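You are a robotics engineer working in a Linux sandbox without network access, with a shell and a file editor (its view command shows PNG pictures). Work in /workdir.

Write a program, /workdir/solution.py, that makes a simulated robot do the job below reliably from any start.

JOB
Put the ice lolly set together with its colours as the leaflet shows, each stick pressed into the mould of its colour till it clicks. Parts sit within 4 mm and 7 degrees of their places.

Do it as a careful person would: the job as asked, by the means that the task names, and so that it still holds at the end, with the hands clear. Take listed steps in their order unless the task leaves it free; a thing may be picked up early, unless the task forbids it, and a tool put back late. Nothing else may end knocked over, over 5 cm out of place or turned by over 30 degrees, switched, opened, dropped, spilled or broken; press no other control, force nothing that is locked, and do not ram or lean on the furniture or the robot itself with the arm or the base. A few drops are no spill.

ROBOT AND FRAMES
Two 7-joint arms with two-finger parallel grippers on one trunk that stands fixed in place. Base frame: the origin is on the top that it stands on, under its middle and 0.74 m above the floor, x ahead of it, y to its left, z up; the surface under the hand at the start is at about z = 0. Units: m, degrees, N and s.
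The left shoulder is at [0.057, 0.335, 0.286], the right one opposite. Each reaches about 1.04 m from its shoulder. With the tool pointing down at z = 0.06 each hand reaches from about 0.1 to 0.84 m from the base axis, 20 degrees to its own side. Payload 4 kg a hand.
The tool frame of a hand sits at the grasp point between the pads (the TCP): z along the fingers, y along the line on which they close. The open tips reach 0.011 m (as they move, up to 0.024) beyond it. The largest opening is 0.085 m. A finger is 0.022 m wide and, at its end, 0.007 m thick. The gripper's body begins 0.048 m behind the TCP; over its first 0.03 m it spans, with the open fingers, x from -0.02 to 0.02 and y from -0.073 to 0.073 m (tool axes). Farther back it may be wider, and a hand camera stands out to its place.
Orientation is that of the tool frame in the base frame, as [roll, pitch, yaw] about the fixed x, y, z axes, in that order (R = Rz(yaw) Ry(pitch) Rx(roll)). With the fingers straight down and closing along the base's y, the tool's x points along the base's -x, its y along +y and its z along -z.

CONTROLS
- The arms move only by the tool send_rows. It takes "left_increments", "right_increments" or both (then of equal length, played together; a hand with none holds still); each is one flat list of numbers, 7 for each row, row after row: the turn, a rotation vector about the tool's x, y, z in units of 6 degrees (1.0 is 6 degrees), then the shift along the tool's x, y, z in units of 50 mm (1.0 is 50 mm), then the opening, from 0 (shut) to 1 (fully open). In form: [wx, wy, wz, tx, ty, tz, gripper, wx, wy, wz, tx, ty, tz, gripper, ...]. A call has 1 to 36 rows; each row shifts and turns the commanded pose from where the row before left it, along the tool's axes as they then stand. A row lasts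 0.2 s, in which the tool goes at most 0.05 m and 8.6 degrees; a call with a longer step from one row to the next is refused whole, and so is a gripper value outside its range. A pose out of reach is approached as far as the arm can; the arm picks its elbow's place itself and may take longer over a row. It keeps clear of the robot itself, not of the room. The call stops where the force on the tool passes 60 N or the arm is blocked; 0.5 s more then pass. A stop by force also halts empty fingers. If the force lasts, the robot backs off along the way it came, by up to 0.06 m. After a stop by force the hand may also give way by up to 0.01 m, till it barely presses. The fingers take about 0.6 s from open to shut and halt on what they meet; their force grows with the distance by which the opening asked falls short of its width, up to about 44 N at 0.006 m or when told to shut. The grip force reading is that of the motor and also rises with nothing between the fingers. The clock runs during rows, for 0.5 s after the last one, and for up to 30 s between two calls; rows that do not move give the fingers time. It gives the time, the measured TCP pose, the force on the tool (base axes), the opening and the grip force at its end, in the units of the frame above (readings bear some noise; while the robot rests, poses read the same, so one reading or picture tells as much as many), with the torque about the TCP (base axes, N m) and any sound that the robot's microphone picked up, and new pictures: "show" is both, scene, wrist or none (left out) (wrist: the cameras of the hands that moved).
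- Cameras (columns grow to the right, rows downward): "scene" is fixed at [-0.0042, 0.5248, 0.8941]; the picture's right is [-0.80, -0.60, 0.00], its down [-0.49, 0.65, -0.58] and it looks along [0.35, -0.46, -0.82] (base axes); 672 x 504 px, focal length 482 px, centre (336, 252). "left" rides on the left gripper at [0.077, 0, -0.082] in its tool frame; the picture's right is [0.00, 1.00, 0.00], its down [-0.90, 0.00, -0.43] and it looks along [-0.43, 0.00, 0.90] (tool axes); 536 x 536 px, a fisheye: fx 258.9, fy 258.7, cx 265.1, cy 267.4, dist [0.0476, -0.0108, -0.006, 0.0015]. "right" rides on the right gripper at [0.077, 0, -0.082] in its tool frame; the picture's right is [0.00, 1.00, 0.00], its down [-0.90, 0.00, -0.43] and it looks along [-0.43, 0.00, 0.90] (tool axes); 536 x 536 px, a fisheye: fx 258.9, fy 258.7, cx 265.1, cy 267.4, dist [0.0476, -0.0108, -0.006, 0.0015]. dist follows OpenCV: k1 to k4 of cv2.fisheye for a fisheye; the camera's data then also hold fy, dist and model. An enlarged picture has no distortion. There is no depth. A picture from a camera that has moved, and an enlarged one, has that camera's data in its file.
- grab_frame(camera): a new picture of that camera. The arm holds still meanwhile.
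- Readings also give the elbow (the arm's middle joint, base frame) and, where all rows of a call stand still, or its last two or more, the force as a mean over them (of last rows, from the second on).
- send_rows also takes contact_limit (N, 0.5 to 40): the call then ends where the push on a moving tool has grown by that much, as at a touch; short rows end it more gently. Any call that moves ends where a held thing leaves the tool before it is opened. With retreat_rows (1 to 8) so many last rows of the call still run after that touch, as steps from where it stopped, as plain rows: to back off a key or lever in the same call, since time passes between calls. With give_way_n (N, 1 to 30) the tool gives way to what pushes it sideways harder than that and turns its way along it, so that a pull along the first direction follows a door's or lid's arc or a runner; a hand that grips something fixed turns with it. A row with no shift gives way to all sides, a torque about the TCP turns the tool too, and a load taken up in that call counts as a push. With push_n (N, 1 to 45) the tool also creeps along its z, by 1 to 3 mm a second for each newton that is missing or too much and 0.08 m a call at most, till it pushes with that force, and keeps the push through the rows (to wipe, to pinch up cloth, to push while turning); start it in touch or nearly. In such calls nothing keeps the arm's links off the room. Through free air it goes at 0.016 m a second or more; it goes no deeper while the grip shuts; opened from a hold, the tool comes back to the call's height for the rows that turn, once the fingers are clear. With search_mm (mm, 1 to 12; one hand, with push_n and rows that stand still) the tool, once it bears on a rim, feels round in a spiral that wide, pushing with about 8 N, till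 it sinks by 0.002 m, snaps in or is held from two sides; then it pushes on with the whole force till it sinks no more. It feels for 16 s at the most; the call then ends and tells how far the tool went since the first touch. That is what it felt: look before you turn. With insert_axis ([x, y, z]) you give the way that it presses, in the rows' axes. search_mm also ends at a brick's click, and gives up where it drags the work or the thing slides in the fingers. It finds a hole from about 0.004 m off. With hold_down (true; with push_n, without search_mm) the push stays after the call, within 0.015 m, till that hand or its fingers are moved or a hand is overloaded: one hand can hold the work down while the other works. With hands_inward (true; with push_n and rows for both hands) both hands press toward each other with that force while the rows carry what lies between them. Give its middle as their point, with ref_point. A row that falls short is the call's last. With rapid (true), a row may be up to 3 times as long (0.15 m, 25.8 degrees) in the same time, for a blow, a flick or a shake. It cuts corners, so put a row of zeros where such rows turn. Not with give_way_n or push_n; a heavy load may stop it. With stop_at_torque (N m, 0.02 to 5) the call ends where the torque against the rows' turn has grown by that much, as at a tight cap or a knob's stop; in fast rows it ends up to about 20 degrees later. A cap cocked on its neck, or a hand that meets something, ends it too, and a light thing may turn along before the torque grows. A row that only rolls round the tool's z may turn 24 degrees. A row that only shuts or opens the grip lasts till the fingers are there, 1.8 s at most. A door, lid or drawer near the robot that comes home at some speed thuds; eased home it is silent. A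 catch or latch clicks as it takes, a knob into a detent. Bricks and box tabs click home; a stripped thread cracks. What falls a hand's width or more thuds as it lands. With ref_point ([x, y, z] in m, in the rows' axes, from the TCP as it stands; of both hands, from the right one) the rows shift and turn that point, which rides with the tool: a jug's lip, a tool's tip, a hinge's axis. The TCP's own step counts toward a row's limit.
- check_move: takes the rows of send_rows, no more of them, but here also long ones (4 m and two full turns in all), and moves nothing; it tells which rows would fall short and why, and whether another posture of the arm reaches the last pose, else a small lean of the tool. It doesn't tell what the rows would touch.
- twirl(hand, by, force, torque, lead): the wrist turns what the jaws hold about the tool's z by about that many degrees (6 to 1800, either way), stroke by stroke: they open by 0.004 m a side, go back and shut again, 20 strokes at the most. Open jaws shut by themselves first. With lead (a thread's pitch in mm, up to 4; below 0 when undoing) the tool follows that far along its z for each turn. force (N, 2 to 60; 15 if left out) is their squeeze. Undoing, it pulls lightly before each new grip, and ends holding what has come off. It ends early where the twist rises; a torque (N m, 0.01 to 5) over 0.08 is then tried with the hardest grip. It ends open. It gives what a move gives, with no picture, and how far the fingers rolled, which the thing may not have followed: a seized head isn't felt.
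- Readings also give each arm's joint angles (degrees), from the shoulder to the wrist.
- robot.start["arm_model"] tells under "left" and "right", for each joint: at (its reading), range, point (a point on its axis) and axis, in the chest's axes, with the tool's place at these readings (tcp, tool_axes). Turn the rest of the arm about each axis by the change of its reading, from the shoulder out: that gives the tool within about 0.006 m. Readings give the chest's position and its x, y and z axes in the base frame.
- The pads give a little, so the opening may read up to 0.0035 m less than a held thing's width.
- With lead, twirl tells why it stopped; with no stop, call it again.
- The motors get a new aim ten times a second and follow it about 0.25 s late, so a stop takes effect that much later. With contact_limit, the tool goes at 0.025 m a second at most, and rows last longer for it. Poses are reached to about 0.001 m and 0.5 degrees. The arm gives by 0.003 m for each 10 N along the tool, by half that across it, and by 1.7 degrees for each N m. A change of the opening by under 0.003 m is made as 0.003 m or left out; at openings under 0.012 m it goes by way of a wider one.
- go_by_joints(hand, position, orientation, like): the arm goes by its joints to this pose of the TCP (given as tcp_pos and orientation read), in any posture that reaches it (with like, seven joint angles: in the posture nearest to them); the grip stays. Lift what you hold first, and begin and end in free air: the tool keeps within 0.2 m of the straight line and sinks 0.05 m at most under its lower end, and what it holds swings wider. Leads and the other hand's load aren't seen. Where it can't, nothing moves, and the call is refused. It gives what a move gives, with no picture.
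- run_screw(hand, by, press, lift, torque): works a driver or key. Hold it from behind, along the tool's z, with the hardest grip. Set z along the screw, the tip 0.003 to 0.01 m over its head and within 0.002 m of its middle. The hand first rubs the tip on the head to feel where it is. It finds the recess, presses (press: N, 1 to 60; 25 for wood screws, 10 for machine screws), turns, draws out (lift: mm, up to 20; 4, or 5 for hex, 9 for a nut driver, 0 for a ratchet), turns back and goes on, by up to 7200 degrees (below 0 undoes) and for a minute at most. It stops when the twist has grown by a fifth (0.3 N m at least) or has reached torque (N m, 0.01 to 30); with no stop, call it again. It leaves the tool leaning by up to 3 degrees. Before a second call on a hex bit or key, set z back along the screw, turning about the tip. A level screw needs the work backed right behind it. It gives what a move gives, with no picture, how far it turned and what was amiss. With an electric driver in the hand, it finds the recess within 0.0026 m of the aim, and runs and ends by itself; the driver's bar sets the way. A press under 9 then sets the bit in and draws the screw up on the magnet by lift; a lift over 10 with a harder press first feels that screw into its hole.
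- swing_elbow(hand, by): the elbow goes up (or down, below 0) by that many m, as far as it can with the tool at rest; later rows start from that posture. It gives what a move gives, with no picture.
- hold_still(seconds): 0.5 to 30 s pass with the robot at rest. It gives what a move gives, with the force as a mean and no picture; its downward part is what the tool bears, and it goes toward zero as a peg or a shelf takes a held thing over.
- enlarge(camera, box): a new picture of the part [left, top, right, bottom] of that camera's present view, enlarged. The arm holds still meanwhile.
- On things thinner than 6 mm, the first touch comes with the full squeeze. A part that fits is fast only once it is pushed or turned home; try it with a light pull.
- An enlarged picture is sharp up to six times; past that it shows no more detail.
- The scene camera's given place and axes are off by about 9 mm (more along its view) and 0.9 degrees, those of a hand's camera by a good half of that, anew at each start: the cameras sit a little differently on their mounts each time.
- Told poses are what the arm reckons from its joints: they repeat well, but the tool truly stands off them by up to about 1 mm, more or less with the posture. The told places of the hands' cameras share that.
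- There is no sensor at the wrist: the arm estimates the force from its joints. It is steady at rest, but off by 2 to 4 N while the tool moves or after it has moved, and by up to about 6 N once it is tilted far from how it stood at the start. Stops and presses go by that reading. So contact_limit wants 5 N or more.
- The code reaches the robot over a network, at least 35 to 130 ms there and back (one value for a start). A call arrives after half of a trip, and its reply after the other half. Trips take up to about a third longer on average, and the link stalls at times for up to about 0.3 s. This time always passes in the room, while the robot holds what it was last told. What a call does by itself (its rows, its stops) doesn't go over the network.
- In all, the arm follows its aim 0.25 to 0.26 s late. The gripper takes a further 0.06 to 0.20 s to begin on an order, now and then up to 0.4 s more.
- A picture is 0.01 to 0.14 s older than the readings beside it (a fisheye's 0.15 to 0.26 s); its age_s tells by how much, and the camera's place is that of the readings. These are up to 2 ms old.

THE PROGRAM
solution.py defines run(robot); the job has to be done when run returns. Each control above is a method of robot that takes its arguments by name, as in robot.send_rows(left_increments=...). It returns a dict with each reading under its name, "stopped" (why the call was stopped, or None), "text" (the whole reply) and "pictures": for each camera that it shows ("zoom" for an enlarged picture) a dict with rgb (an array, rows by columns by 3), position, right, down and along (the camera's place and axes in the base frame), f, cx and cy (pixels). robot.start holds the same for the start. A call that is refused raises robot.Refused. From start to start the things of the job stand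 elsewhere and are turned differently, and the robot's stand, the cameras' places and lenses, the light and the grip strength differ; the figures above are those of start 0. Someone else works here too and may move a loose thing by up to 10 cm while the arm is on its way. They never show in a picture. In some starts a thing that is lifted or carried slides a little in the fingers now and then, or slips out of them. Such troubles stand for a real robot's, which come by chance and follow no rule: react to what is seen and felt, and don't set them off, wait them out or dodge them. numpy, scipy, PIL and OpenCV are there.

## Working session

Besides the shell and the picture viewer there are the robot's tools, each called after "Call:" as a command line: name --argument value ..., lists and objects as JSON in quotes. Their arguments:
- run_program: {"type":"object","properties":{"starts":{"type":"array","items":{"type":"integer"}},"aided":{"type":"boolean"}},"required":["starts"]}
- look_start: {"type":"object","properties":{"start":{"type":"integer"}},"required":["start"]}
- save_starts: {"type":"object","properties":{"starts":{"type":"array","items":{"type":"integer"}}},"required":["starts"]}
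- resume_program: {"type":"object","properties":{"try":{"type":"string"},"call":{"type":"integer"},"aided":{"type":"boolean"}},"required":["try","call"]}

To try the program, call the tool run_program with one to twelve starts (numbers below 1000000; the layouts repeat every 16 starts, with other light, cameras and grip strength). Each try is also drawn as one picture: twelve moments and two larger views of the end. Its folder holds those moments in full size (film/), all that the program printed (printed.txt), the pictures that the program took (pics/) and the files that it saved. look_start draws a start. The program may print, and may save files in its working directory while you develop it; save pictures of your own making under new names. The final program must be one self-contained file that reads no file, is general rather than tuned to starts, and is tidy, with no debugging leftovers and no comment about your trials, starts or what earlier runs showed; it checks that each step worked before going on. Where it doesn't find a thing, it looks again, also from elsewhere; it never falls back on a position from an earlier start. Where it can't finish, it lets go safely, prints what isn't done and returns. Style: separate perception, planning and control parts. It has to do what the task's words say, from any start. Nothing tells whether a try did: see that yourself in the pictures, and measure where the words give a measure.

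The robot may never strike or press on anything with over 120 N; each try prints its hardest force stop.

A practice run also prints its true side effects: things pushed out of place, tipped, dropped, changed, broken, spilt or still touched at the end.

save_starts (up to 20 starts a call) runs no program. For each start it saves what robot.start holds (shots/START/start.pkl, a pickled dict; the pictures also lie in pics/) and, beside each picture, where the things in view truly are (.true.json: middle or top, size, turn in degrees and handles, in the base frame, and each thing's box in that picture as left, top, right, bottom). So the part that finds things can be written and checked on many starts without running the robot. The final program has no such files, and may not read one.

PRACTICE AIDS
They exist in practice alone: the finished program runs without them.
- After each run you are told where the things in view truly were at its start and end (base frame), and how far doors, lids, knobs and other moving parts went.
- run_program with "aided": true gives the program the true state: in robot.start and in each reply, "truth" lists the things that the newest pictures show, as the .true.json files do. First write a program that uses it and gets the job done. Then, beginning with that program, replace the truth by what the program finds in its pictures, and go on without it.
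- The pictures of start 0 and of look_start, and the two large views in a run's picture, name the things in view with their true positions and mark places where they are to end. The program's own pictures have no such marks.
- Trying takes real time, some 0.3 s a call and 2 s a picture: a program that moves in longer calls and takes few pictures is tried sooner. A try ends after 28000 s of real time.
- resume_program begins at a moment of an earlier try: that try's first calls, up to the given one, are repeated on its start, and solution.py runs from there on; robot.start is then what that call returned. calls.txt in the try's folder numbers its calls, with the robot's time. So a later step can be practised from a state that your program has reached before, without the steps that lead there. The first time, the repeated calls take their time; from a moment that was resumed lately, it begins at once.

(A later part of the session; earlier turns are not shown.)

```bash
cd /workdir; ls; wc -l src/*.py; ls runs 2>/dev/null | tail -n 30; ls dev
```

```text
bak
dev
pics
runs
shots
solution.py
src
start0
view
   178 src/p1_geometry.py
   203 src/p2_models.py
   613 src/p3_perception.py
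    75 src/p4a_kin.py
   363 src/p4b_plan.py
   150 src/p5_control.py
   432 src/p6_job.py
  2014 total
017_start11
017_start14
017_start2
017_start3
017_start8
018_start0
018_start1
018_start10
018_start11
018_start14
018_start2
018_start3
018_start7
018_start8
018_start9
019_start12
019_start13
019_start15
019_start24
019_start4
019_start5
019_start6
020_start32
020_start33
020_start34
020_start35
020_start36
020_start39
020_start41
020_start43
build.py
cal
colstat.py
crop.py
dbg.py
dimfit.py
ed.py
explib.py
fake.py
geofit.py
geofit2.py
geofit3.py
geofit4.py
lib.py
mont.py
show.py
stress.py
summ.py
t11.py
t16.py
trust.py
why.py
x_dims.py
x_end.py
x_survey.py
```

```bash
cd /workdir; cat src/p6_job.py
```

```text
# ======================================================================================
# The job
# ======================================================================================

# From where the left hand first looks round, and its wrist's roll there; the right one mirrors it.
LOOKOUTS = ((.47, .24, .37, 120), (.45, -.02, .37, 40), (.25, .22, .36, -40), (.22, -.02, .33, -120))
# For each kind of part: how far above its seat it hangs clear, how far above it the tight part of
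# the way begins, within what height it counts as being in, and how much play it has there.
Fitting = namedtuple('Fitting', 'clear tight home play')
FITTINGS = {END: Fitting(.010, .010, .004, .0008), RACK: Fitting(.011, .011, .003, .002),
            MOULD: Fitting(.051, .051, .010, .003), STICK: Fitting(.056, .012, .006, .0015)}
# The forces with which a stick is pressed, till it clicks.
PRESSES = (25, 38)
# Where to feel for a seat: along and across it in units of the play, and turned by degrees.
NUDGES = ((0, 0, 0), (0, 0, 0), (1, 0, 0), (-1, 0, 0), (0, 1, 0), (0, -1, 0), (0, 0, .8), (0, 0, -.8),
          (1, 1, 0), (-1, -1, 0), (1, -1, 0), (-1, 1, 0))


class Scout:
    """Moves the hands' cameras about to find things."""

    def __init__(self, body, scene):
        self.body, self.scene, self.planner = body, scene, body.planner
        self.table = None

    def look_round(self, start):
        """Views of the whole table from high above."""
        body = self.body
        views = [body.view(arm, start['pictures'][hand]) for hand, arm in body.arms.items()]
        for arm in body.arms.values():
            arm.glide(moved(z=max(LOOKOUTS[0][2] - arm.pose[2, 3], 0)) @ arm.pose, .04)
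        self.planner.choose_parking(0)
        for hand in ('right', 'left'):
            arm = body.arms[hand]
            for x, y, z, roll in LOOKOUTS:
                place = np.array([x, SIDE[hand] * y, z])
                way = place - self.planner.linkages[hand].shoulder
                yaw = math.degrees(math.atan2(way[1], way[0])) + 180 - SIDE[hand] * roll
                stop = self.planner.best_stop(hand, [pointing_down(place, yaw)])
                if stop:
                    body.go_alone(arm, stop)
                    views.append(body.view(arm))
            body.park(arm)
            views.append(body.view(arm))
        return views

    def look_at(self, point, height=.2, count=2):
        """Views of a point from several sides, by whichever hand is better placed."""
        views = []
        for hand in sorted(SIDE, key=lambda hand: (self.body.arms[hand].load is not None,
                                                   length(point - self.body.arms[hand].pose[:3, 3]))):
            while len(views) < count:
                stop = self.planner.viewpoint(hand, point, height, [view.pose[:3, 3] for view in views])
                if stop is None:
                    break
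                arm = self.body.arms[hand]
                if arm.load is None and arm.width < WIDEST - .005:
                    self.body.go_alone(arm, stop)
                    arm.open(WIDEST)
                self.body.go_alone(arm, stop)
                views.append(self.body.view(arm))
        return views

    def survey(self, start):
        """Finds everything; returns the colours of the six places as the leaflet shows them."""
        scene = self.scene
        views = self.look_round(start)
        scene.find_landmarks(views)
        self.table = table_grid(views)
        for thing in scene.landmarks:
            if thing.lost:
                self.locate(thing, views)
        self.planner.choose_parking(60)
        for part in scene.parts:
            if part.lost:
                scene.find(part, views, scene.SURE)
        for part in scene.parts:
            if part.lost:
                self.locate(part, views)
        self.table = table_grid(views, boxes_of(scene.parts))
        for _ in range(3):
            order = scene.colour_order(views)
            if order:
                return order
            views = self.look_at(apply(scene.leaflet.pose, KEY_PATCHES.mean(0) - [0, .06, 0]))
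        raise Trouble('the colours on the leaflet cannot be made out')

    def locate(self, thing, views):
        """Looks where a thing seems to be, else where least was seen; adds what it sees to the views."""
        scene, points = self.scene, self.table.points
        last = None if thing.pose is None else thing.core
        remoteness = 1.0 if last is None else 1 + (length(points[:, :2] - last[:2]) / .1) ** 2
        if not thing.seated:
            thing.pose = None
        tried = np.zeros(len(points))
        for attempt in range(14):
            if views and thing.has_been_seated and not thing.seated and scene.in_seat(thing, views):
                scene.seat(thing)
                return
            region = {} if last is None or attempt > 8 else dict(centre=last, radius=.16 + .04 * attempt)
            fit = scene.best_fit(thing, views, anywhere=last is not None or attempt > 1, **region) if views else None
            spot = apply(fit.pose, thing.kind.core) if fit and fit.quality > .2 else None
            seen = spot is not None and exposure(views, spot[None], fit.others)[0]
            least = scene.SURE if seen < 4 else scene.GOOD if seen < 8 or attempt < 6 else scene.FAIR
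            if spot is not None and fit.quality > least and seen > .6:
                scene.note(thing, fit.pose)
                return
            if spot is None or seen > 8 or tried[length(points - spot).argmin()] > 1.5:
                boxes = scene.others(thing)
                covered = (STAND + boxes).distances(points + .01 * UP).min(1) < .012
                need = (exposure(views, points + .01 * UP, boxes) + .05 + 2 * tried) * remoteness
                spot = points[np.where(covered & (attempt > 0 or last is None), np.inf, need).argmin()]
            tried += np.exp(-(length(points[:, :2] - spot[:2]) / .08) ** 2)
            views += self.look_at(spot, .24 if thing.kind.cell < .005 else .3)
        raise Missing(f'the {thing.name} is nowhere to be seen')

    def find_lost(self):
        views = []
        for thing in self.scene.things:
            if thing.lost:
                self.locate(thing, views)

    def inspect(self):
        """Looks at the stand from several sides, to see that all that was put in is still in place."""
        scene = self.scene
        views = [] if scene.anchor.lost else self.look_at(scene.base.core, .28, 3)
        if not views or not scene.follow_stand(views):
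            self.locate(scene.anchor, views)
        scene.check_stand(views)

    def verify(self, view):
        """Makes sure that all things near the camera are still where they were."""
        scene, loads = self.scene, [arm.load for arm in self.body.arms.values()]
        absent = scene.absent([thing for thing in scene.things
                               if thing not in loads and (thing is scene.anchor or not thing.seated)], view)
        for thing in absent:
            thing.lost = True
        if absent:
            raise Trouble(f'the {absent[0].name} is not where it was')


class Handler:
    """Picks parts up, passes them from hand to hand, and puts them in their places."""

    def __init__(self, body, scene, scout):
        self.body, self.scene, self.scout, self.planner = body, scene, scout, body.planner

    def look(self, arm, thing, spread=PINCHED):
        """Close views of a thing; the hold on what is held and the things round it are checked in them."""
        views = self.body.close_views(arm, thing)
        if arm.load:
            self.check_hold(arm, views, spread)
        self.scout.verify(views[0])
        return views

    def close_in(self, arm, part, grip):
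        """Takes the last step to a part and shuts the fingers on it; else backs off."""
        target = part.pose @ grip.pose
        arm.feel(target)
        if difference(arm.pose, target)[0] < .005:
            arm.shut()
            if arm.grips(grip.width):
                return
        arm.open(grip.opening)
        arm.glide(arm.pose @ moved(z=-BACK_OFF))
        raise Trouble(f'the {arm.hand} hand missed the {part.name}')

    def pick(self, part, visit):
        arm, grip, scene = self.body.arms[visit.hand], visit.grip, self.scene
        arm.open(grip.opening)
        self.body.go_alone(arm, visit.stop)
        views = []
        for back in (BACK_OFF / 2, BACK_OFF / 5):
            views += self.look(arm, part)
            fit = scene.refit(part, views)
            if fit.quality < scene.FAIR:
                part.lost = True
                raise Trouble(f'the {part.name} does not lie as it seemed')
            scene.note(part, fit.pose)
            if not self.planner.still_works(arm.hand, part, part.pose, grip, False):
                raise Trouble(f'the {part.name} needs another grip')
            arm.settle(part.pose @ grip.pose @ moved(z=-back), .0006)
        self.close_in(arm, part, grip)
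        arm.hold(part, part.pose)
        arm.rise(PICK_LIFT)

    def check_hold(self, arm, views, spread):
        """Sees how the part really sits in the fingers."""
        fit = self.scene.held_fit(arm.load, arm.pose, views, spread)
        if fit.quality < self.scene.FAIR:
            raise Trouble(f'it is unclear how the {arm.load.name} sits in the {arm.hand} hand')
        arm.hold(arm.load, fit.pose)

    def hand_over(self, part, handover):
        body, grip = self.body, handover.taking.grip
        taker, giver = body.arms[handover.taking.hand], body.arms[OTHER[handover.taking.hand]]
        body.go_alone(giver, handover.stop)
        taker.open(grip.opening)
        body.go(taker, handover.taking.stop)
        self.check_hold(giver, body.close_views(giver, part), ASKEW)
        views = []
        for back in (BACK_OFF / 2, BACK_OFF / 5):
            views += body.close_views(taker, part)
            self.check_hold(giver, views, OFFERED)
            if not self.planner.hands_fit(giver.grip, grip, .002):
                raise Trouble(f'the {part.name} has shifted in the {giver.hand} hand')
            taker.settle(part.pose @ grip.pose @ moved(z=-back), .0006)
        self.close_in(taker, part, grip)
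        taker.hold(part, part.pose)
        giver.open(giver.width + HANDOVER_SLACK)
        giver.glide(giver.pose @ moved(z=-BACK_OFF))
        self.check_hold(taker, body.close_views(taker, part), PINCHED)

    def see_stand(self, views):
        if not self.scene.follow_stand(views):
            self.scene.anchor.lost = True
            raise Trouble(f'the {self.scene.anchor.name} is not where it was')

    def see_seat(self, part, views):
        """Where a part belongs, by the stand or by its own mould."""
        scene = self.scene
        mouth = part.kind is STICK and scene.mouth(part.colour, views, scene.SURE)
        if not mouth and part is not scene.rack:
            self.see_stand(views)
            mouth = part.kind is STICK and scene.mouth(part.colour, views, scene.FAIR)
        seat = scene.base.pose @ part.seat
        if mouth:
            seat[:2, 3] = mouth
        return seat

    def aim(self, arm, goal):
        """Looks at the held part and at its seat; returns the goal as it now appears."""
        part = arm.load
        seat = self.see_seat(part, self.look(arm, part))
        goal = nearest_twin(seat, goal)
        if not self.planner.still_works(arm.hand, part, goal, arm.grip, True):
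            raise Trouble(f'the {part.name} cannot go in as it is held')
        return goal

    @staticmethod
    def push_home(arm, goal):
        """Lowers the held part toward its seat, and presses a stick in; says whether it is home."""
        part, fitting = arm.load, FITTINGS[arm.load.kind]

        def gap():
            return part.pose[2, 3] - goal[2, 3]

        arm.heard_click = False
        arm.feel(moved(z=-.004) @ goal @ arm.grip.pose, stride=2 * fitting.play)
        if not arm.heard_click and .003 < gap() < fitting.tight - .004:
            arm.feel(moved(z=-.004 - gap()) @ arm.pose, 10, .002)
        if part.kind is not STICK:
            return gap() < fitting.home
        for force in PRESSES:
            if gap() < fitting.home and not arm.heard_click:
                arm.feel(moved(z=-.045) @ arm.pose, force, .002)
        return arm.heard_click

    def insert(self, arm, goal):
        """Feels for the seat at and round the goal; says whether the held part went home."""
        part, fitting = arm.load, FITTINGS[arm.load.kind]
        for along, across, turn in NUDGES:
            nudged = goal @ moved(along * fitting.play, across * fitting.play) @ turned('z', turn)
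            arm.settle(moved(z=fitting.tight + .005) @ nudged @ arm.grip.pose)
            if self.push_home(arm, nudged):
                return True
            arm.rise(goal[2, 3] + fitting.tight + .006 - part.pose[2, 3])
        return False

    def let_go(self, arm):
        arm.open(arm.width + RELEASE_SLACK)
        arm.glide(arm.pose @ moved(z=-BACK_OFF))

    def fit_in(self, part, visit):
        """Puts a held part into its seat and checks it there."""
        arm, goal, scene = self.body.arms[visit.hand], visit.pose, self.scene
        beside = part is scene.rack and self.planner.stop_beside(arm.hand, visit.stop, goal)
        if beside:
            self.body.go_alone(arm, beside)
            self.see_stand(self.look(arm, scene.base))
        self.body.go_alone(arm, visit.stop)
        goal = self.aim(arm, goal)
        arm.settle(moved(z=FITTINGS[part.kind].clear + .014) @ goal @ arm.grip.pose, .0006)
        goal = self.aim(arm, goal)
        arm.settle(moved(z=FITTINGS[part.kind].clear + .009) @ goal @ arm.grip.pose, .0006)
        if not self.insert(arm, goal):
            arm.rise(goal[2, 3] + PLACE_LIFT - part.pose[2, 3])
            raise Misfit(f'the {part.name} did not go home')
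        self.let_go(arm)
        scene.seat(part)
        views = self.body.close_views(arm, part)
        if part is not scene.rack:
            scene.follow_stand(views)
        scene.check_seats([part], views)
        if not part.seated:
            raise Trouble(f'the {part.name} does not sit in its place')

    def lay_down(self, part, visit):
        arm = self.body.arms[visit.hand]
        self.body.go_alone(arm, visit.stop)
        self.look(arm, part, ASKEW)
        arm.settle(moved(z=.012) @ visit.pose @ arm.grip.pose, .001)
        arm.feel(moved(z=-.002) @ visit.pose @ arm.grip.pose, stride=.002)
        self.let_go(arm)
        part.pose = visit.pose

    def shed(self, arm):
        """Sets the held part down on bare table by feel, however it may sit in the fingers."""
        part, stop = arm.load, self.planner.shedding_stop(arm.hand, self.scout.table)
        self.body.go_alone(arm, stop)
        arm.feel(moved(z=.002 - gripper(arm.width).lowest(arm.pose[None])[0]) @ arm.pose, stride=.005)
        self.let_go(arm)
        part.lost = True


class Job:
    """Builds the set in the leaflet's order."""

    def __init__(self, robot):
        self.robot, self.scene = robot, Scene()
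        self.body = Body(robot, self.scene.things)
        self.planner = self.body.planner
        self.scout = Scout(self.body, self.scene)
        self.handler = Handler(self.body, self.scene, self.scout)

    def bring(self, part, goals, put):
        """Works step by step, planning anew each time; says whether `put` has left the part at a goal."""
        shunned, troubles = [], Counter()
        while troubles.total() < 12:
            plan = None
            try:
                self.scout.find_lost()
                if part.seated:
                    return True
                plan = self.planner.transfer(part, goals(), shunned)
                if plan is None or troubles[Misfit] == 2:
                    return False
                if plan.picking:
                    self.handler.pick(part, plan.picking)
                elif plan.handover:
                    self.handler.hand_over(part, plan.handover)
                else:
                    put(part, plan.placing)
                    return True
            except (Dropped, Missing):
                raise
            except Trouble as trouble:
                print(f'Trying again: {trouble}.')
                troubles[type(trouble)] += 1
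                if plan and plan.picking:
                    shunned.append(plan.picking)
                if troubles.total() % 3 == 0:
                    self.start_afresh(part)
        raise Trouble(f'the {part.name} keeps going wrong')

    def start_afresh(self, part):
        """Empties the hands, and forgets where exactly a part is."""
        self.empty_hands()
        part.lost = True

    def seats(self, part):
        return [self.scene.base.pose @ part.seat @ twin for twin in (np.eye(4), HALF_TURN)]

    def set_aside(self, part):
        """Lays a part on the table, if possible where it can be taken straight to its seat."""
        def leads_on(place):
            laid = copy.copy(part)
            laid.pose = place
            return self.planner.transfer(laid, self.seats(part))

        def places():
            free = self.planner.free_places(part, self.scout.table)
            return list(filter(leads_on, free)) or free

        return self.bring(part, places, self.handler.lay_down)

    def install(self, part):
        for _ in range(4):
            for loose in self.scene.lying_on_stand():
                if loose is not part:
                    self.set_aside(loose)
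            if self.bring(part, lambda: self.seats(part), self.handler.fit_in):
                return
            if not self.set_aside(part):
                self.start_afresh(part)
        raise Trouble(f'there is no way to bring the {part.name} to its place')

    def build(self):
        """Installs part after part; after a mishap and at the end, goes over the stand again."""
        sequence = self.scene.assign_seats(self.scout.survey(self.robot.start))
        patience = 30
        while patience > 0:
            patience -= 1
            try:
                self.empty_hands()
                if any(part.seated for part in sequence):
                    self.scout.inspect()
                    self.scout.find_lost()
                if all(part.seated for part in sequence):
                    return
                for part in sequence:
                    if not part.seated:
                        self.install(part)
            except Trouble as trouble:
                print(f'Looking everything over: {trouble}.')
                patience -= 0 if isinstance(trouble, Dropped) else 5

    def empty_hands(self):
        for arm in self.body.arms.values():
            if arm.load:
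                self.handler.shed(arm)

    def finish(self):
        """Leaves the hands empty and clear of the work."""
        with contextlib.suppress(Trouble):
            self.empty_hands()
        for arm in self.body.arms.values():
            with contextlib.suppress(Trouble):
                self.body.park(arm)


def run(robot):
    job = Job(robot)
    try:
        job.build()
    except (Trouble, robot.Refused) as trouble:
        print(f'Giving up: {trouble}.')
    job.finish()
    missing = [part.name for part in job.scene.parts if not part.seated]
    print(f'Not done: {", ".join(missing)}.' if missing else 'The set is put together.')
```

```bash
cd /workdir; cat src/p3_perception.py | sed -n 1,613p | tail -n 400
```

```text
    found.sort(key=lambda guess: -guess[0])
    return [pose for score, pose in found if score > max(.45, found[0][0] - .5)]


def outline(view, kind, pose, spacing):
    """Points along the edges that a part shows in a view, the edges' directions, and which are creases."""
    eye, normal = view.pose[:3, 3], pose[:3, 2]
    facing = inverse(framed(eye, apply(pose, kind.points.mean(0)) - eye, view.pose[:3, 1]))

    def flat(points):
        local = apply(facing, points)
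        return local[:, :2] / np.maximum(local[:, 2:], .01)

    def along(loop):
        edges = np.roll(loop, -1, axis=0) - loop
        shown = np.radians(angle_between(loop - eye, loop + edges - eye)) * view.focus[0]
        marks = np.arange(spacing / 2, shown.sum(), spacing)
        edge = np.searchsorted(np.cumsum(shown), marks)
        share = 1 - (np.cumsum(shown)[edge] - marks) / shown[edge]
        return np.hstack([loop[edge] + share[:, None] * edges[edge], unit(edges[edge])])

    def left_of_eye(found):
        return (np.cross(normal, found[:, 3:]) * unit(eye - found[:, :3])).sum(1)

    hulls = [apply(pose, hull) for hull in kind.hulls]
    loops = [hull[cv2.convexHull(flat(hull).astype(np.float32), returnPoints=False)[:, 0]]
             for hull in hulls]
    samples = []
    for loop in loops:
        found = along(loop)
        for other in (flat(other) for other in loops if other is not loop):
            inward = unit(np.roll(other, -1, axis=0) - other)[:, ::-1] * [-1, 1]
            depth = flat(found[:, :3]) @ inward.T - (other * inward).sum(1)
            found = found[depth.min(1) < -1.0 / view.focus[0]]
        samples.append(found)
    for rim in (apply(pose, rim) for rim in kind.rims):
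        if angle_between(eye - rim.mean(0), normal) < 60:
            found = along(rim)
            found[left_of_eye(found) > 0, :3] -= kind.rim_depth * normal
            samples.append(found)
    borders = sum(map(len, samples))
    for crease in (apply(pose, crease) for crease in kind.creases):
        if view.grain > 1.2 and angle_between(eye - crease.mean(0), normal) < 70:
            found = along(crease)
            found = found[left_of_eye(found) < -.1]
            samples.append(found[~view.hidden(found[:, :3], kind.solid.placed(pose))])
    samples = np.vstack(samples)
    return samples[:, :3], samples[:, 3:], np.arange(len(samples)) >= borders


def edge_offsets(view, colour, pixels, normals, creases, reach):
    """How far along each normal the likeliest edge of a colour lies; NaN where there is none."""
    steps = np.arange(-reach - 2, reach + 2.1, .5)
    grid = (pixels[:, None] + normals[:, None] * steps[:, None]).astype(np.float32)
    shades = cv2.remap(view.image, grid, None, cv2.INTER_CUBIC)
    own = cv2.remap(likeness(colour)[view.labels], grid, None, cv2.INTER_LINEAR)
    slope = length(shades[:, 2:] - shades[:, :-2])
    before, here, after = slope[:, 2:-4], slope[:, 3:-3], slope[:, 4:-2]
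    inside, outside = own[:, :-8], own[:, 8:]
    if colour in COLOURS and view.grain > 1.2:
        # A glossy flank mirrors what is behind it and keeps only a tinge of its own colour.
        _, a, b = chroma(shades * view.gains)
        hue = math.radians(np.mean(HUES[colour][:2]))
        tinge = a * math.cos(hue) + b * math.sin(hue)
        pale = np.hypot(a, b)[:, :-8] < .2
        inside = np.where(pale, np.maximum(inside, np.minimum((tinge[:, :-8] - tinge[:, 8:]) / .04 - 1, .6)), inside)
    merit = np.sqrt(here) * (1.1 + inside) * np.where(creases[:, None], 1.1 + outside, 1 + np.clip(inside - outside, 0, 2))
    merit *= (here >= before) & (here >= after) & (here > 3 + 1.5 * minimum_filter1d(slope, 11)[:, 3:-3])
    merit *= np.exp(-.5 * (steps[4:-4] / (.7 * reach)) ** 2)
    best = np.arange(len(pixels)), merit.argmax(1)
    bend = np.minimum(before[best] - 2 * here[best] + after[best], -1e-6)
    offsets = steps[4:-4][best[1]] + .25 * np.clip((before[best] - after[best]) / bend, -2, 2)
    return np.where(merit[best] > 0, offsets, np.nan)


# How far a part may be from where it is expected: along and about the axes of the fit's pivot.
RESTING = np.array([.03, .03, .0003, *np.radians([.1, .1, 20])])
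LOOSE = np.array([.03, .03, .01, *np.radians([10, 10, 20])])
SEATED = np.array([.002, .002, .001, *np.radians([1, 1, 2])])
PINCHED = np.array([.003, .001, .003, *np.radians([2, 5, 1])])
ASKEW = np.array([.003, .001, .003, *np.radians([10, 5, 2])])
OFFERED = np.array([.003, .003, .003, *np.radians([3, 3, 3])])
# Other starts for a poor match: along and across the thing in units of its radius, and turned.
SHAKES = [(0, 0, 0), *itertools.product((0, -.12, .12, -.24, .24), (0, -.06, .06), (-10, 10))]
# How a held part may have moved: its swing between the pads, its rocking on them, and its slide.
SMALL_SLIPS = [*itertools.product((0, -7, 7), [0], (0, -.005, .005, .01)), (0, -3, 0), (0, 3, 0)]
LARGE_SLIPS = [*itertools.product((-15, 15, -25, 25, -45, 45, -70, 70), [0], (-.004, .006))]


class Fit:
    """A thing's pose while and after its edges are matched with views.

    The last number of its shift is by how many pixels blur makes the thing look swollen.
    """

    def __init__(self, thing, pose, views, others, spread=RESTING, pivot=None):
        self.thing, self.others, self.spread = thing, others, np.append(spread, .3)
        self.views = [view for view in views if view.enlarged_for is not thing] or views
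        self.pivot = moved(*apply(pose, thing.kind.core)) if pivot is None else pivot
        self.from_pivot = inverse(self.pivot) @ pose
        self.shift = np.zeros(7)
        self.misses, self.leverage = np.zeros(0), np.zeros((0, 7))

    @property
    def pose(self):
        return self.pivot @ twist(self.shift[:6]) @ self.from_pivot

    def match(self, view, reach):
        """The offsets to the view's edges, and how they change with the thing and the camera."""
        points, ways, creases = outline(view, self.thing.kind, self.pose, max(3.0, reach / 2) * view.grain)
        shown = view.framing(view.pixels(points), 6) & ~view.hidden(points, self.others)
        shown &= angle_between(points - view.pose[:3, 3], view.pose[:3, 2]) < 60
        points, ways, creases = points[shown], ways[shown], creases[shown]
        if not len(points):
            return np.zeros(0), np.zeros((0, 7)), np.zeros((0, 6))
        pixels = view.pixels(points)
        gradients = (view.pixels(points[:, None] + 1e-5 * np.eye(3)) - pixels[:, None]) / 1e-5
        normals = unit(np.einsum('ni,nij->nj', ways, gradients))[:, ::-1] * [1, -1]
        pull = np.einsum('nij,nj->ni', gradients, normals)
        offsets = edge_offsets(view, self.thing.colour, pixels, normals, creases, reach * view.grain)

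        def leverage(frame):
            return np.hstack([pull @ frame[:3, :3], np.cross(points - frame[:3, 3], pull) @ frame[:3, :3]])

        by_thing = np.column_stack([leverage(self.pivot @ moved(*self.shift[:3])), ~creases])
        return ((offsets - self.shift[6] * ~creases) / view.grain, by_thing / view.grain,
                -leverage(view.pose) / view.grain)

    @property
    def firmness(self):
        """The share of edges that match, among those that hold the pose in its weakest direction."""
        weights = np.abs(self.leverage[:, :6])
        return ((np.abs(self.misses) < 1.2) @ weights / (weights.sum(0) + 1e-9)).min()

    def body_labels(self):
        """For points throughout the thing and for each view, the label there; 'dark' if hidden."""
        kind = self.thing.kind
        inner = apply(self.pose, np.vstack([probes(kind, 0)[0] @ kind.rests[0][:3, :3] + kind.core, *kind.lips]))
        return np.concatenate([np.where(view.hidden(inner, self.others), DARK, view.labels_at(inner))
                               for view in self.views])

    @property
    def shown(self):
        return np.mean(self.body_labels != DARK)

    def quality(self):
        """From 0 to 1: the share of edges that match times the share of the body in its colour."""
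        labels, colour = self.body_labels[self.body_labels != DARK], self.thing.colour
        commonest = COLOURS[np.bincount(labels, minlength=len(LABELS))[-len(COLOURS):].argmax()]
        if len(labels) < 10 or colour in COLOURS and colour != commonest:
            return 0.0
        return np.sum(np.abs(self.misses) < 1.2) / (len(self.misses) + 20) * np.mean(likeness(colour)[labels] > 0)

    def merit(self):
        """The quality, less a little where the thing was free to lean."""
        return self.quality - .06 * (self.spread[2] > SEATED[2])


def adjust(fits, reaches=(10, 6, 4, 3, 2), slacks=()):
    """Moves the fits, and the given slacks of the cameras with them, until the edges match."""
    free = [*fits, *slacks]
    spread = np.concatenate([item.spread for item in free])
    for reach in reaches:
        offsets, rows = [], []
        for fit in fits:
            matches = [fit.match(view, reach) for view in fit.views]
            fit.misses, fit.leverage, _ = map(np.concatenate, zip(*matches))
            offsets.append(fit.misses)
            for view, (_, by_thing, by_camera) in zip(fit.views, matches):
                parts = {fit: by_thing, view.mount: by_camera, view.sway: by_camera}
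                rows.append(np.hstack([parts.get(item, np.zeros((len(by_thing), len(item.shift)))) for item in free]))
        offsets, rows = np.concatenate(offsets), np.vstack(rows) * spread
        offsets, rows = offsets[~np.isnan(offsets)], rows[~np.isnan(offsets)]
        so_far = np.concatenate([item.shift for item in free]) / spread
        step, noise = np.zeros(len(spread)), max(1.0, reach / 2)
        for scale in (1.5, 1, .7, .5, .5):
            weighted = rows.T / (noise ** 2 + ((offsets - rows @ step) / scale) ** 2)
            step = np.linalg.solve(weighted @ rows + np.eye(len(step)), weighted @ offsets - so_far)
        for item, shift in zip(free, np.split((so_far + step) * spread, np.cumsum([len(item.shift) for item in free]))):
            item.shift = shift


class Scene:
    """The things on the table, each where it was last seen."""

    FAIR, GOOD, SURE = 0.35, 0.5, 0.65

    def __init__(self):
        self.leaflet = Thing(LEAFLET, 'paper', 'leaflet')
        self.block = Thing(BLOCK, 'wood', 'draining block')
        self.base, self.rack = Thing(BASE, 'white', 'base'), Thing(RACK, 'white', 'rack')
        self.ends = [Thing(END, 'grey', f'{which} end') for which in ('first', 'second')]
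        self.moulds = {colour: Thing(MOULD, colour) for colour in COLOURS}
        self.sticks = {colour: Thing(STICK, colour) for colour in COLOURS}
        self.parts = [self.base, self.rack, *self.moulds.values(), *self.sticks.values(), *self.ends]
        self.things = [self.leaflet, self.block, *self.parts]
        self.landmarks = [self.leaflet, self.block, self.rack, self.base]

    @property
    def anchor(self):
        """The part by which the half-built stand is best seen."""
        return self.rack if self.rack.seated else self.base

    def riders(self, thing, pose):
        """The parts that go along if a thing comes to a pose, each with its own new pose."""
        if not (thing.seated and thing is self.anchor):
            return {}
        base = nearest_twin(levelled(pose), self.base.pose)
        return {part: base @ part.seat for part in self.parts if part.seated}

    def others(self, thing):
        """The boxes of all things that stay behind if one is moved."""
        riders = self.riders(thing, np.eye(4))
        return boxes_of(other for other in self.things if other is not thing and other not in riders)

    def note(self, thing, pose):
        """Notes where a thing is, which cannot be lower than on the table."""
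        pose = moved(z=max(0, -apply(pose, thing.kind.points)[:, 2].min() - .0005)) @ pose
        for part, place in (self.riders(thing, pose) or {thing: pose}).items():
            part.pose, part.lost = place, False

    def fitted(self, thing, pose, views, spread=RESTING, reaches=(10, 6, 4, 3, 2), pivot=None):
        carried = [part.kind.boxes.placed(place) for part, place in self.riders(thing, pose).items() if part is not thing]
        fit = Fit(thing, pose, views, sum(carried, self.others(thing)), spread, pivot)
        adjust([fit], reaches)
        return fit

    def refit(self, thing, views):
        """The best match for a thing close to where it was last seen."""
        rest = thing.pose if thing.seated else thing.kind.at_rest(thing.pose)
        fits = [self.fitted(thing, rest, views, RESTING, (14, 10, 6, 4, 3, 2))] if rest is not None else []
        if not thing.seated and not any(fit.quality > .75 for fit in fits):
            fits.append(self.fitted(thing, thing.pose, views, LOOSE / 3, (14, 10, 6, 4, 3, 2)))
        return max(fits, key=Fit.merit)

    def follow_stand(self, views):
        """Notes where the stand is, if the views show it plainly near its last place; says whether they do."""
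        fit = self.refit(self.anchor, views)
        plain = fit.quality > self.GOOD and fit.firmness > self.FAIR
        if plain:
            self.note(self.anchor, fit.pose)
        return plain

    def mouth(self, colour, views, least):
        """The x and y of a seated mould's opening, if the views show it well enough; else None."""
        fit = self.fitted(self.moulds[colour], self.moulds[colour].pose, views, SEATED)
        return tuple(apply(fit.pose, MOULD_HEIGHT * UP)[:2]) if fit.quality > least else None

    def held_fit(self, thing, tool, views, spread):
        """The best match for a part between the fingers, where it may have swung, rocked or slid."""
        unchanged = best = self.fitted(thing, thing.pose, views, spread, (5, 4, 3, 2, 2), tool)
        for changes in (SMALL_SLIPS, LARGE_SLIPS):
            poses = [tool @ turned('y', swing) @ turned('x', rock) @ moved(z=slide) @ inverse(tool) @ thing.pose
                     for swing, rock, slide in changes]
            best = max([best, *(self.fitted(thing, pose, views, spread, (14, 10, 7, 5, 4, 3, 2), tool) for pose in poses)],
                       key=lambda fit: fit.quality + fit.firmness + .1 * (fit is unchanged))
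            if best.quality > self.GOOD and best.firmness > self.GOOD:
                break
        return best

    def plausible(self, fit):
        """Whether a fitted part is neither sunk into the table nor into anything else."""
        solid, poses = fit.thing.kind.solid, fit.pose[None]
        return min(solid.lowest(poses)[0], solid.clearance(poses, fit.others)[0]) > -1.7 * fit.thing.kind.cell

    def best_fit(self, thing, views, centre=TABLE_MIDDLE, radius=TABLE_RADIUS, anywhere=False):
        """The best match for a thing within a radius, lying flat or else leaning; or None."""
        levels = ((thing.seat[2, 3],) if thing.seated else ANY_LEVELS if anywhere
                  else (0.0, IN_BLOCK_LEVEL) if thing.kind is STICK else (0.0,))
        small = thing.kind.cell < .005
        reaches = (6, 4, 3, 2) if small else (20, 14, 10, 6, 4, 3)
        fits = []
        for pose in guesses(views, thing, centre, radius, STAND + self.others(thing), levels)[:8 + 12 * anywhere]:
            fits.append(self.fitted(thing, pose, views, RESTING, (10, *reaches)))
            if (small or anywhere) and .2 < fits[-1].quality < .8:
                fits.append(self.fitted(thing, fits[-1].pose, views, LOOSE, (10, 8, *reaches)))
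            fits = list(filter(self.plausible, fits))
            if any(fit.quality > .8 for fit in fits):
                break
        best = max(fits, key=Fit.merit, default=None)
        for along, across, turn in () if small or best is None else SHAKES:
            if best.quality < self.SURE:
                pose = best.pose @ moved(along * thing.kind.radius, across * thing.kind.radius) @ turned('z', turn)
                fit = self.fitted(thing, pose, views, RESTING, (30, 20, *reaches))
                best = max(filter(self.plausible, (best, fit)), key=Fit.merit)
        return best

    def find(self, thing, views, least, **where):
        """Searches for a thing and notes where it is; says whether it was found."""
        fit = self.best_fit(thing, views, **where)
        if fit and fit.quality > least:
            self.note(thing, fit.pose)
        return bool(fit and fit.quality > least)

    def absent(self, things, view):
        """Those of the things that the view should show plainly, but doesn't."""
        near = [thing for thing in things if thing.pose is not None and length(thing.core - view.pose[:3, 3]) < .35]
        fits = [self.fitted(thing, thing.pose, [view], RESTING, (8, 5, 3, 2)) for thing in near]
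        return [fit.thing for fit in fits if len(fit.misses) > 40 and fit.shown > .5 and fit.quality < .25]

    def calibrate(self, views):
        """Works out how the cameras sit on the hands, from the large things seen from all sides."""
        fits = [Fit(thing, levelled(thing.pose), views, self.others(thing))
                for thing in self.landmarks if thing.pose is not None]
        adjust(fits[-3:], (14, 10, 6, 4, 3, 2), [*{view.mount for view in views}, *(view.sway for view in views)])
        for fit in fits[:-3]:
            adjust([fit])
        for fit in fits:
            fit.thing.pose, fit.thing.lost = (fit.pose, False) if fit.quality > self.SURE else (None, True)

    def find_landmarks(self, views):
        """Finds the large things, each of which helps to set the cameras right for the next."""
        for thing in self.landmarks * 3:
            if thing.lost and self.find(thing, views, .25):
                self.calibrate(views)

    def colour_order(self, views):
        """The colours of the six places as the leaflet shows them; None if they are not clear."""
        patches = apply(self.leaflet.pose, KEY_PATCHES[:, None] + np.outer([-.007, 0, .007], X_AXIS)).reshape(-1, 3)
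        views = [view for view in views if not view.hidden(patches, self.others(self.leaflet)).any()
                 and (view.pose[:3, 3] - patches[0]) @ (self.leaflet.pose @ LEAFLET_LEAN)[:3, 1] < -.1]
        if not views:
            return None
        votes = np.array([evidence(views, colour, patches).reshape(6, -1).mean(1) for colour in COLOURS])
        order = [COLOURS[best] for best in votes.argmax(0)]
        return order if len(set(order)) == len(COLOURS) and votes.max(0).min() > .3 else None

    def assign_seats(self, order):
        """Gives each part its seat, with the leaflet's back row away from the reader; returns them in order."""
        if not -135 < wrapped(heading(self.base.pose) - heading(self.leaflet.pose)) < 45:
            self.base.pose = self.base.pose @ HALF_TURN
        self.base.seated = True
        self.ends.sort(key=lambda end: apply(inverse(self.base.pose), end.core)[0])
        for end, x in zip(self.ends, (-END_X, END_X)):
            end.seat = moved(x, 0, FLOOR_Z)
        self.rack.seat = moved(z=RACK_Z)
        for colour, (y, x) in zip(order, itertools.product((MOULD_Y, -MOULD_Y), (-MOULD_X, 0, MOULD_X))):
            self.moulds[colour].seat = moved(x, y, FLOOR_Z)
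            self.sticks[colour].seat = moved(x, y, FLOOR_Z + MOULD_HEIGHT)
        middles_first = [order[place] for place in (1, 0, 2, 4, 3, 5)]
        return [*self.ends, self.rack, *map(self.moulds.get, middles_first), *map(self.sticks.get, middles_first)]

    def lying_on_stand(self):
        """The loose parts that lie where the stand is to rise."""
        room = box((-.131, .131), (-.064, .064), (0, .15))
        return [part for part in self.parts if not part.seated and not part.lost
                and room.clearance(self.base.pose[None], part.boxes())[0] < -.003]

    def in_seat(self, part, views):
        """Whether the views show a part in its seat; None if they don't show enough of that place."""
        seat = self.base.pose @ part.seat
        fit = max((self.fitted(part, seat, views, spread) for spread in (SEATED, LOOSE / 3)), key=Fit.merit)
        offset = apply(fit.pose, part.kind.core) - apply(seat, part.kind.core)
        if fit.quality > self.GOOD:
            return bool(length(offset[:2]) < .007 and abs(offset[2]) < .004 and difference(fit.pose, seat)[1] < 7)
        return False if len(fit.misses) > 40 and fit.shown > .5 and fit.quality < .25 else None

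    def seat(self, part):
        part.pose, part.seated, part.lost = self.base.pose @ part.seat, True, False
        part.has_been_seated = True

    def check_seats(self, parts, views):
        """Counts those of the seated parts as lost that the views show to be out of their seats."""
        for part in parts:
            if part.seated and self.in_seat(part, views) is False:
                part.seated, part.lost = False, True

    def check_stand(self, views):
        """Checks the seats from the top down; a part in its seat vouches for what is under it."""
        self.check_seats(self.sticks.values(), views)
        self.check_seats([self.moulds[colour] for colour in COLOURS if not self.sticks[colour].seated], views)
        self.check_seats([] if self.rack.seated else self.ends, views)


Table = namedtuple('Table', 'points bare')


def table_grid(views, known=Boxes()):
    """Points on the table top, and which of them are bare but for the known things."""
    span = np.arange(-TABLE_RADIUS, TABLE_RADIUS, .02)
    points = TABLE_MIDDLE + np.stack(np.meshgrid(span, span, [0.0]), axis=-1).reshape(-1, 3)
    bare = evidence(views, 'table', points)
    inside = Delaunay(points[bare > .6, :2]).find_simplex(points[:, :2]) >= 0
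    shaded = np.mean([view.hidden(points, known) for view in views], axis=0) - np.mean(
        [view.hidden(points, Boxes()) for view in views], axis=0)
    bare = (bare + 2 * shaded > .3) | (known.distances(points).min(1, initial=1.0) < .015)
    bare &= binary_erosion(inside.reshape(len(span), -1), iterations=3).ravel()
    return Table(points[inside], bare[inside])


def exposure(views, points, boxes):
    """How well each point has been seen: more for nearer and more frontal views."""
    total = np.zeros(len(points))
    for view in views:
        rays = points - view.pose[:3, 3]
        shown = (angle_between(rays, view.pose[:3, 2]) < 55) & ~view.hidden(points, boxes)
        total += shown * (.3 / length(rays)) ** 3
    return total
```

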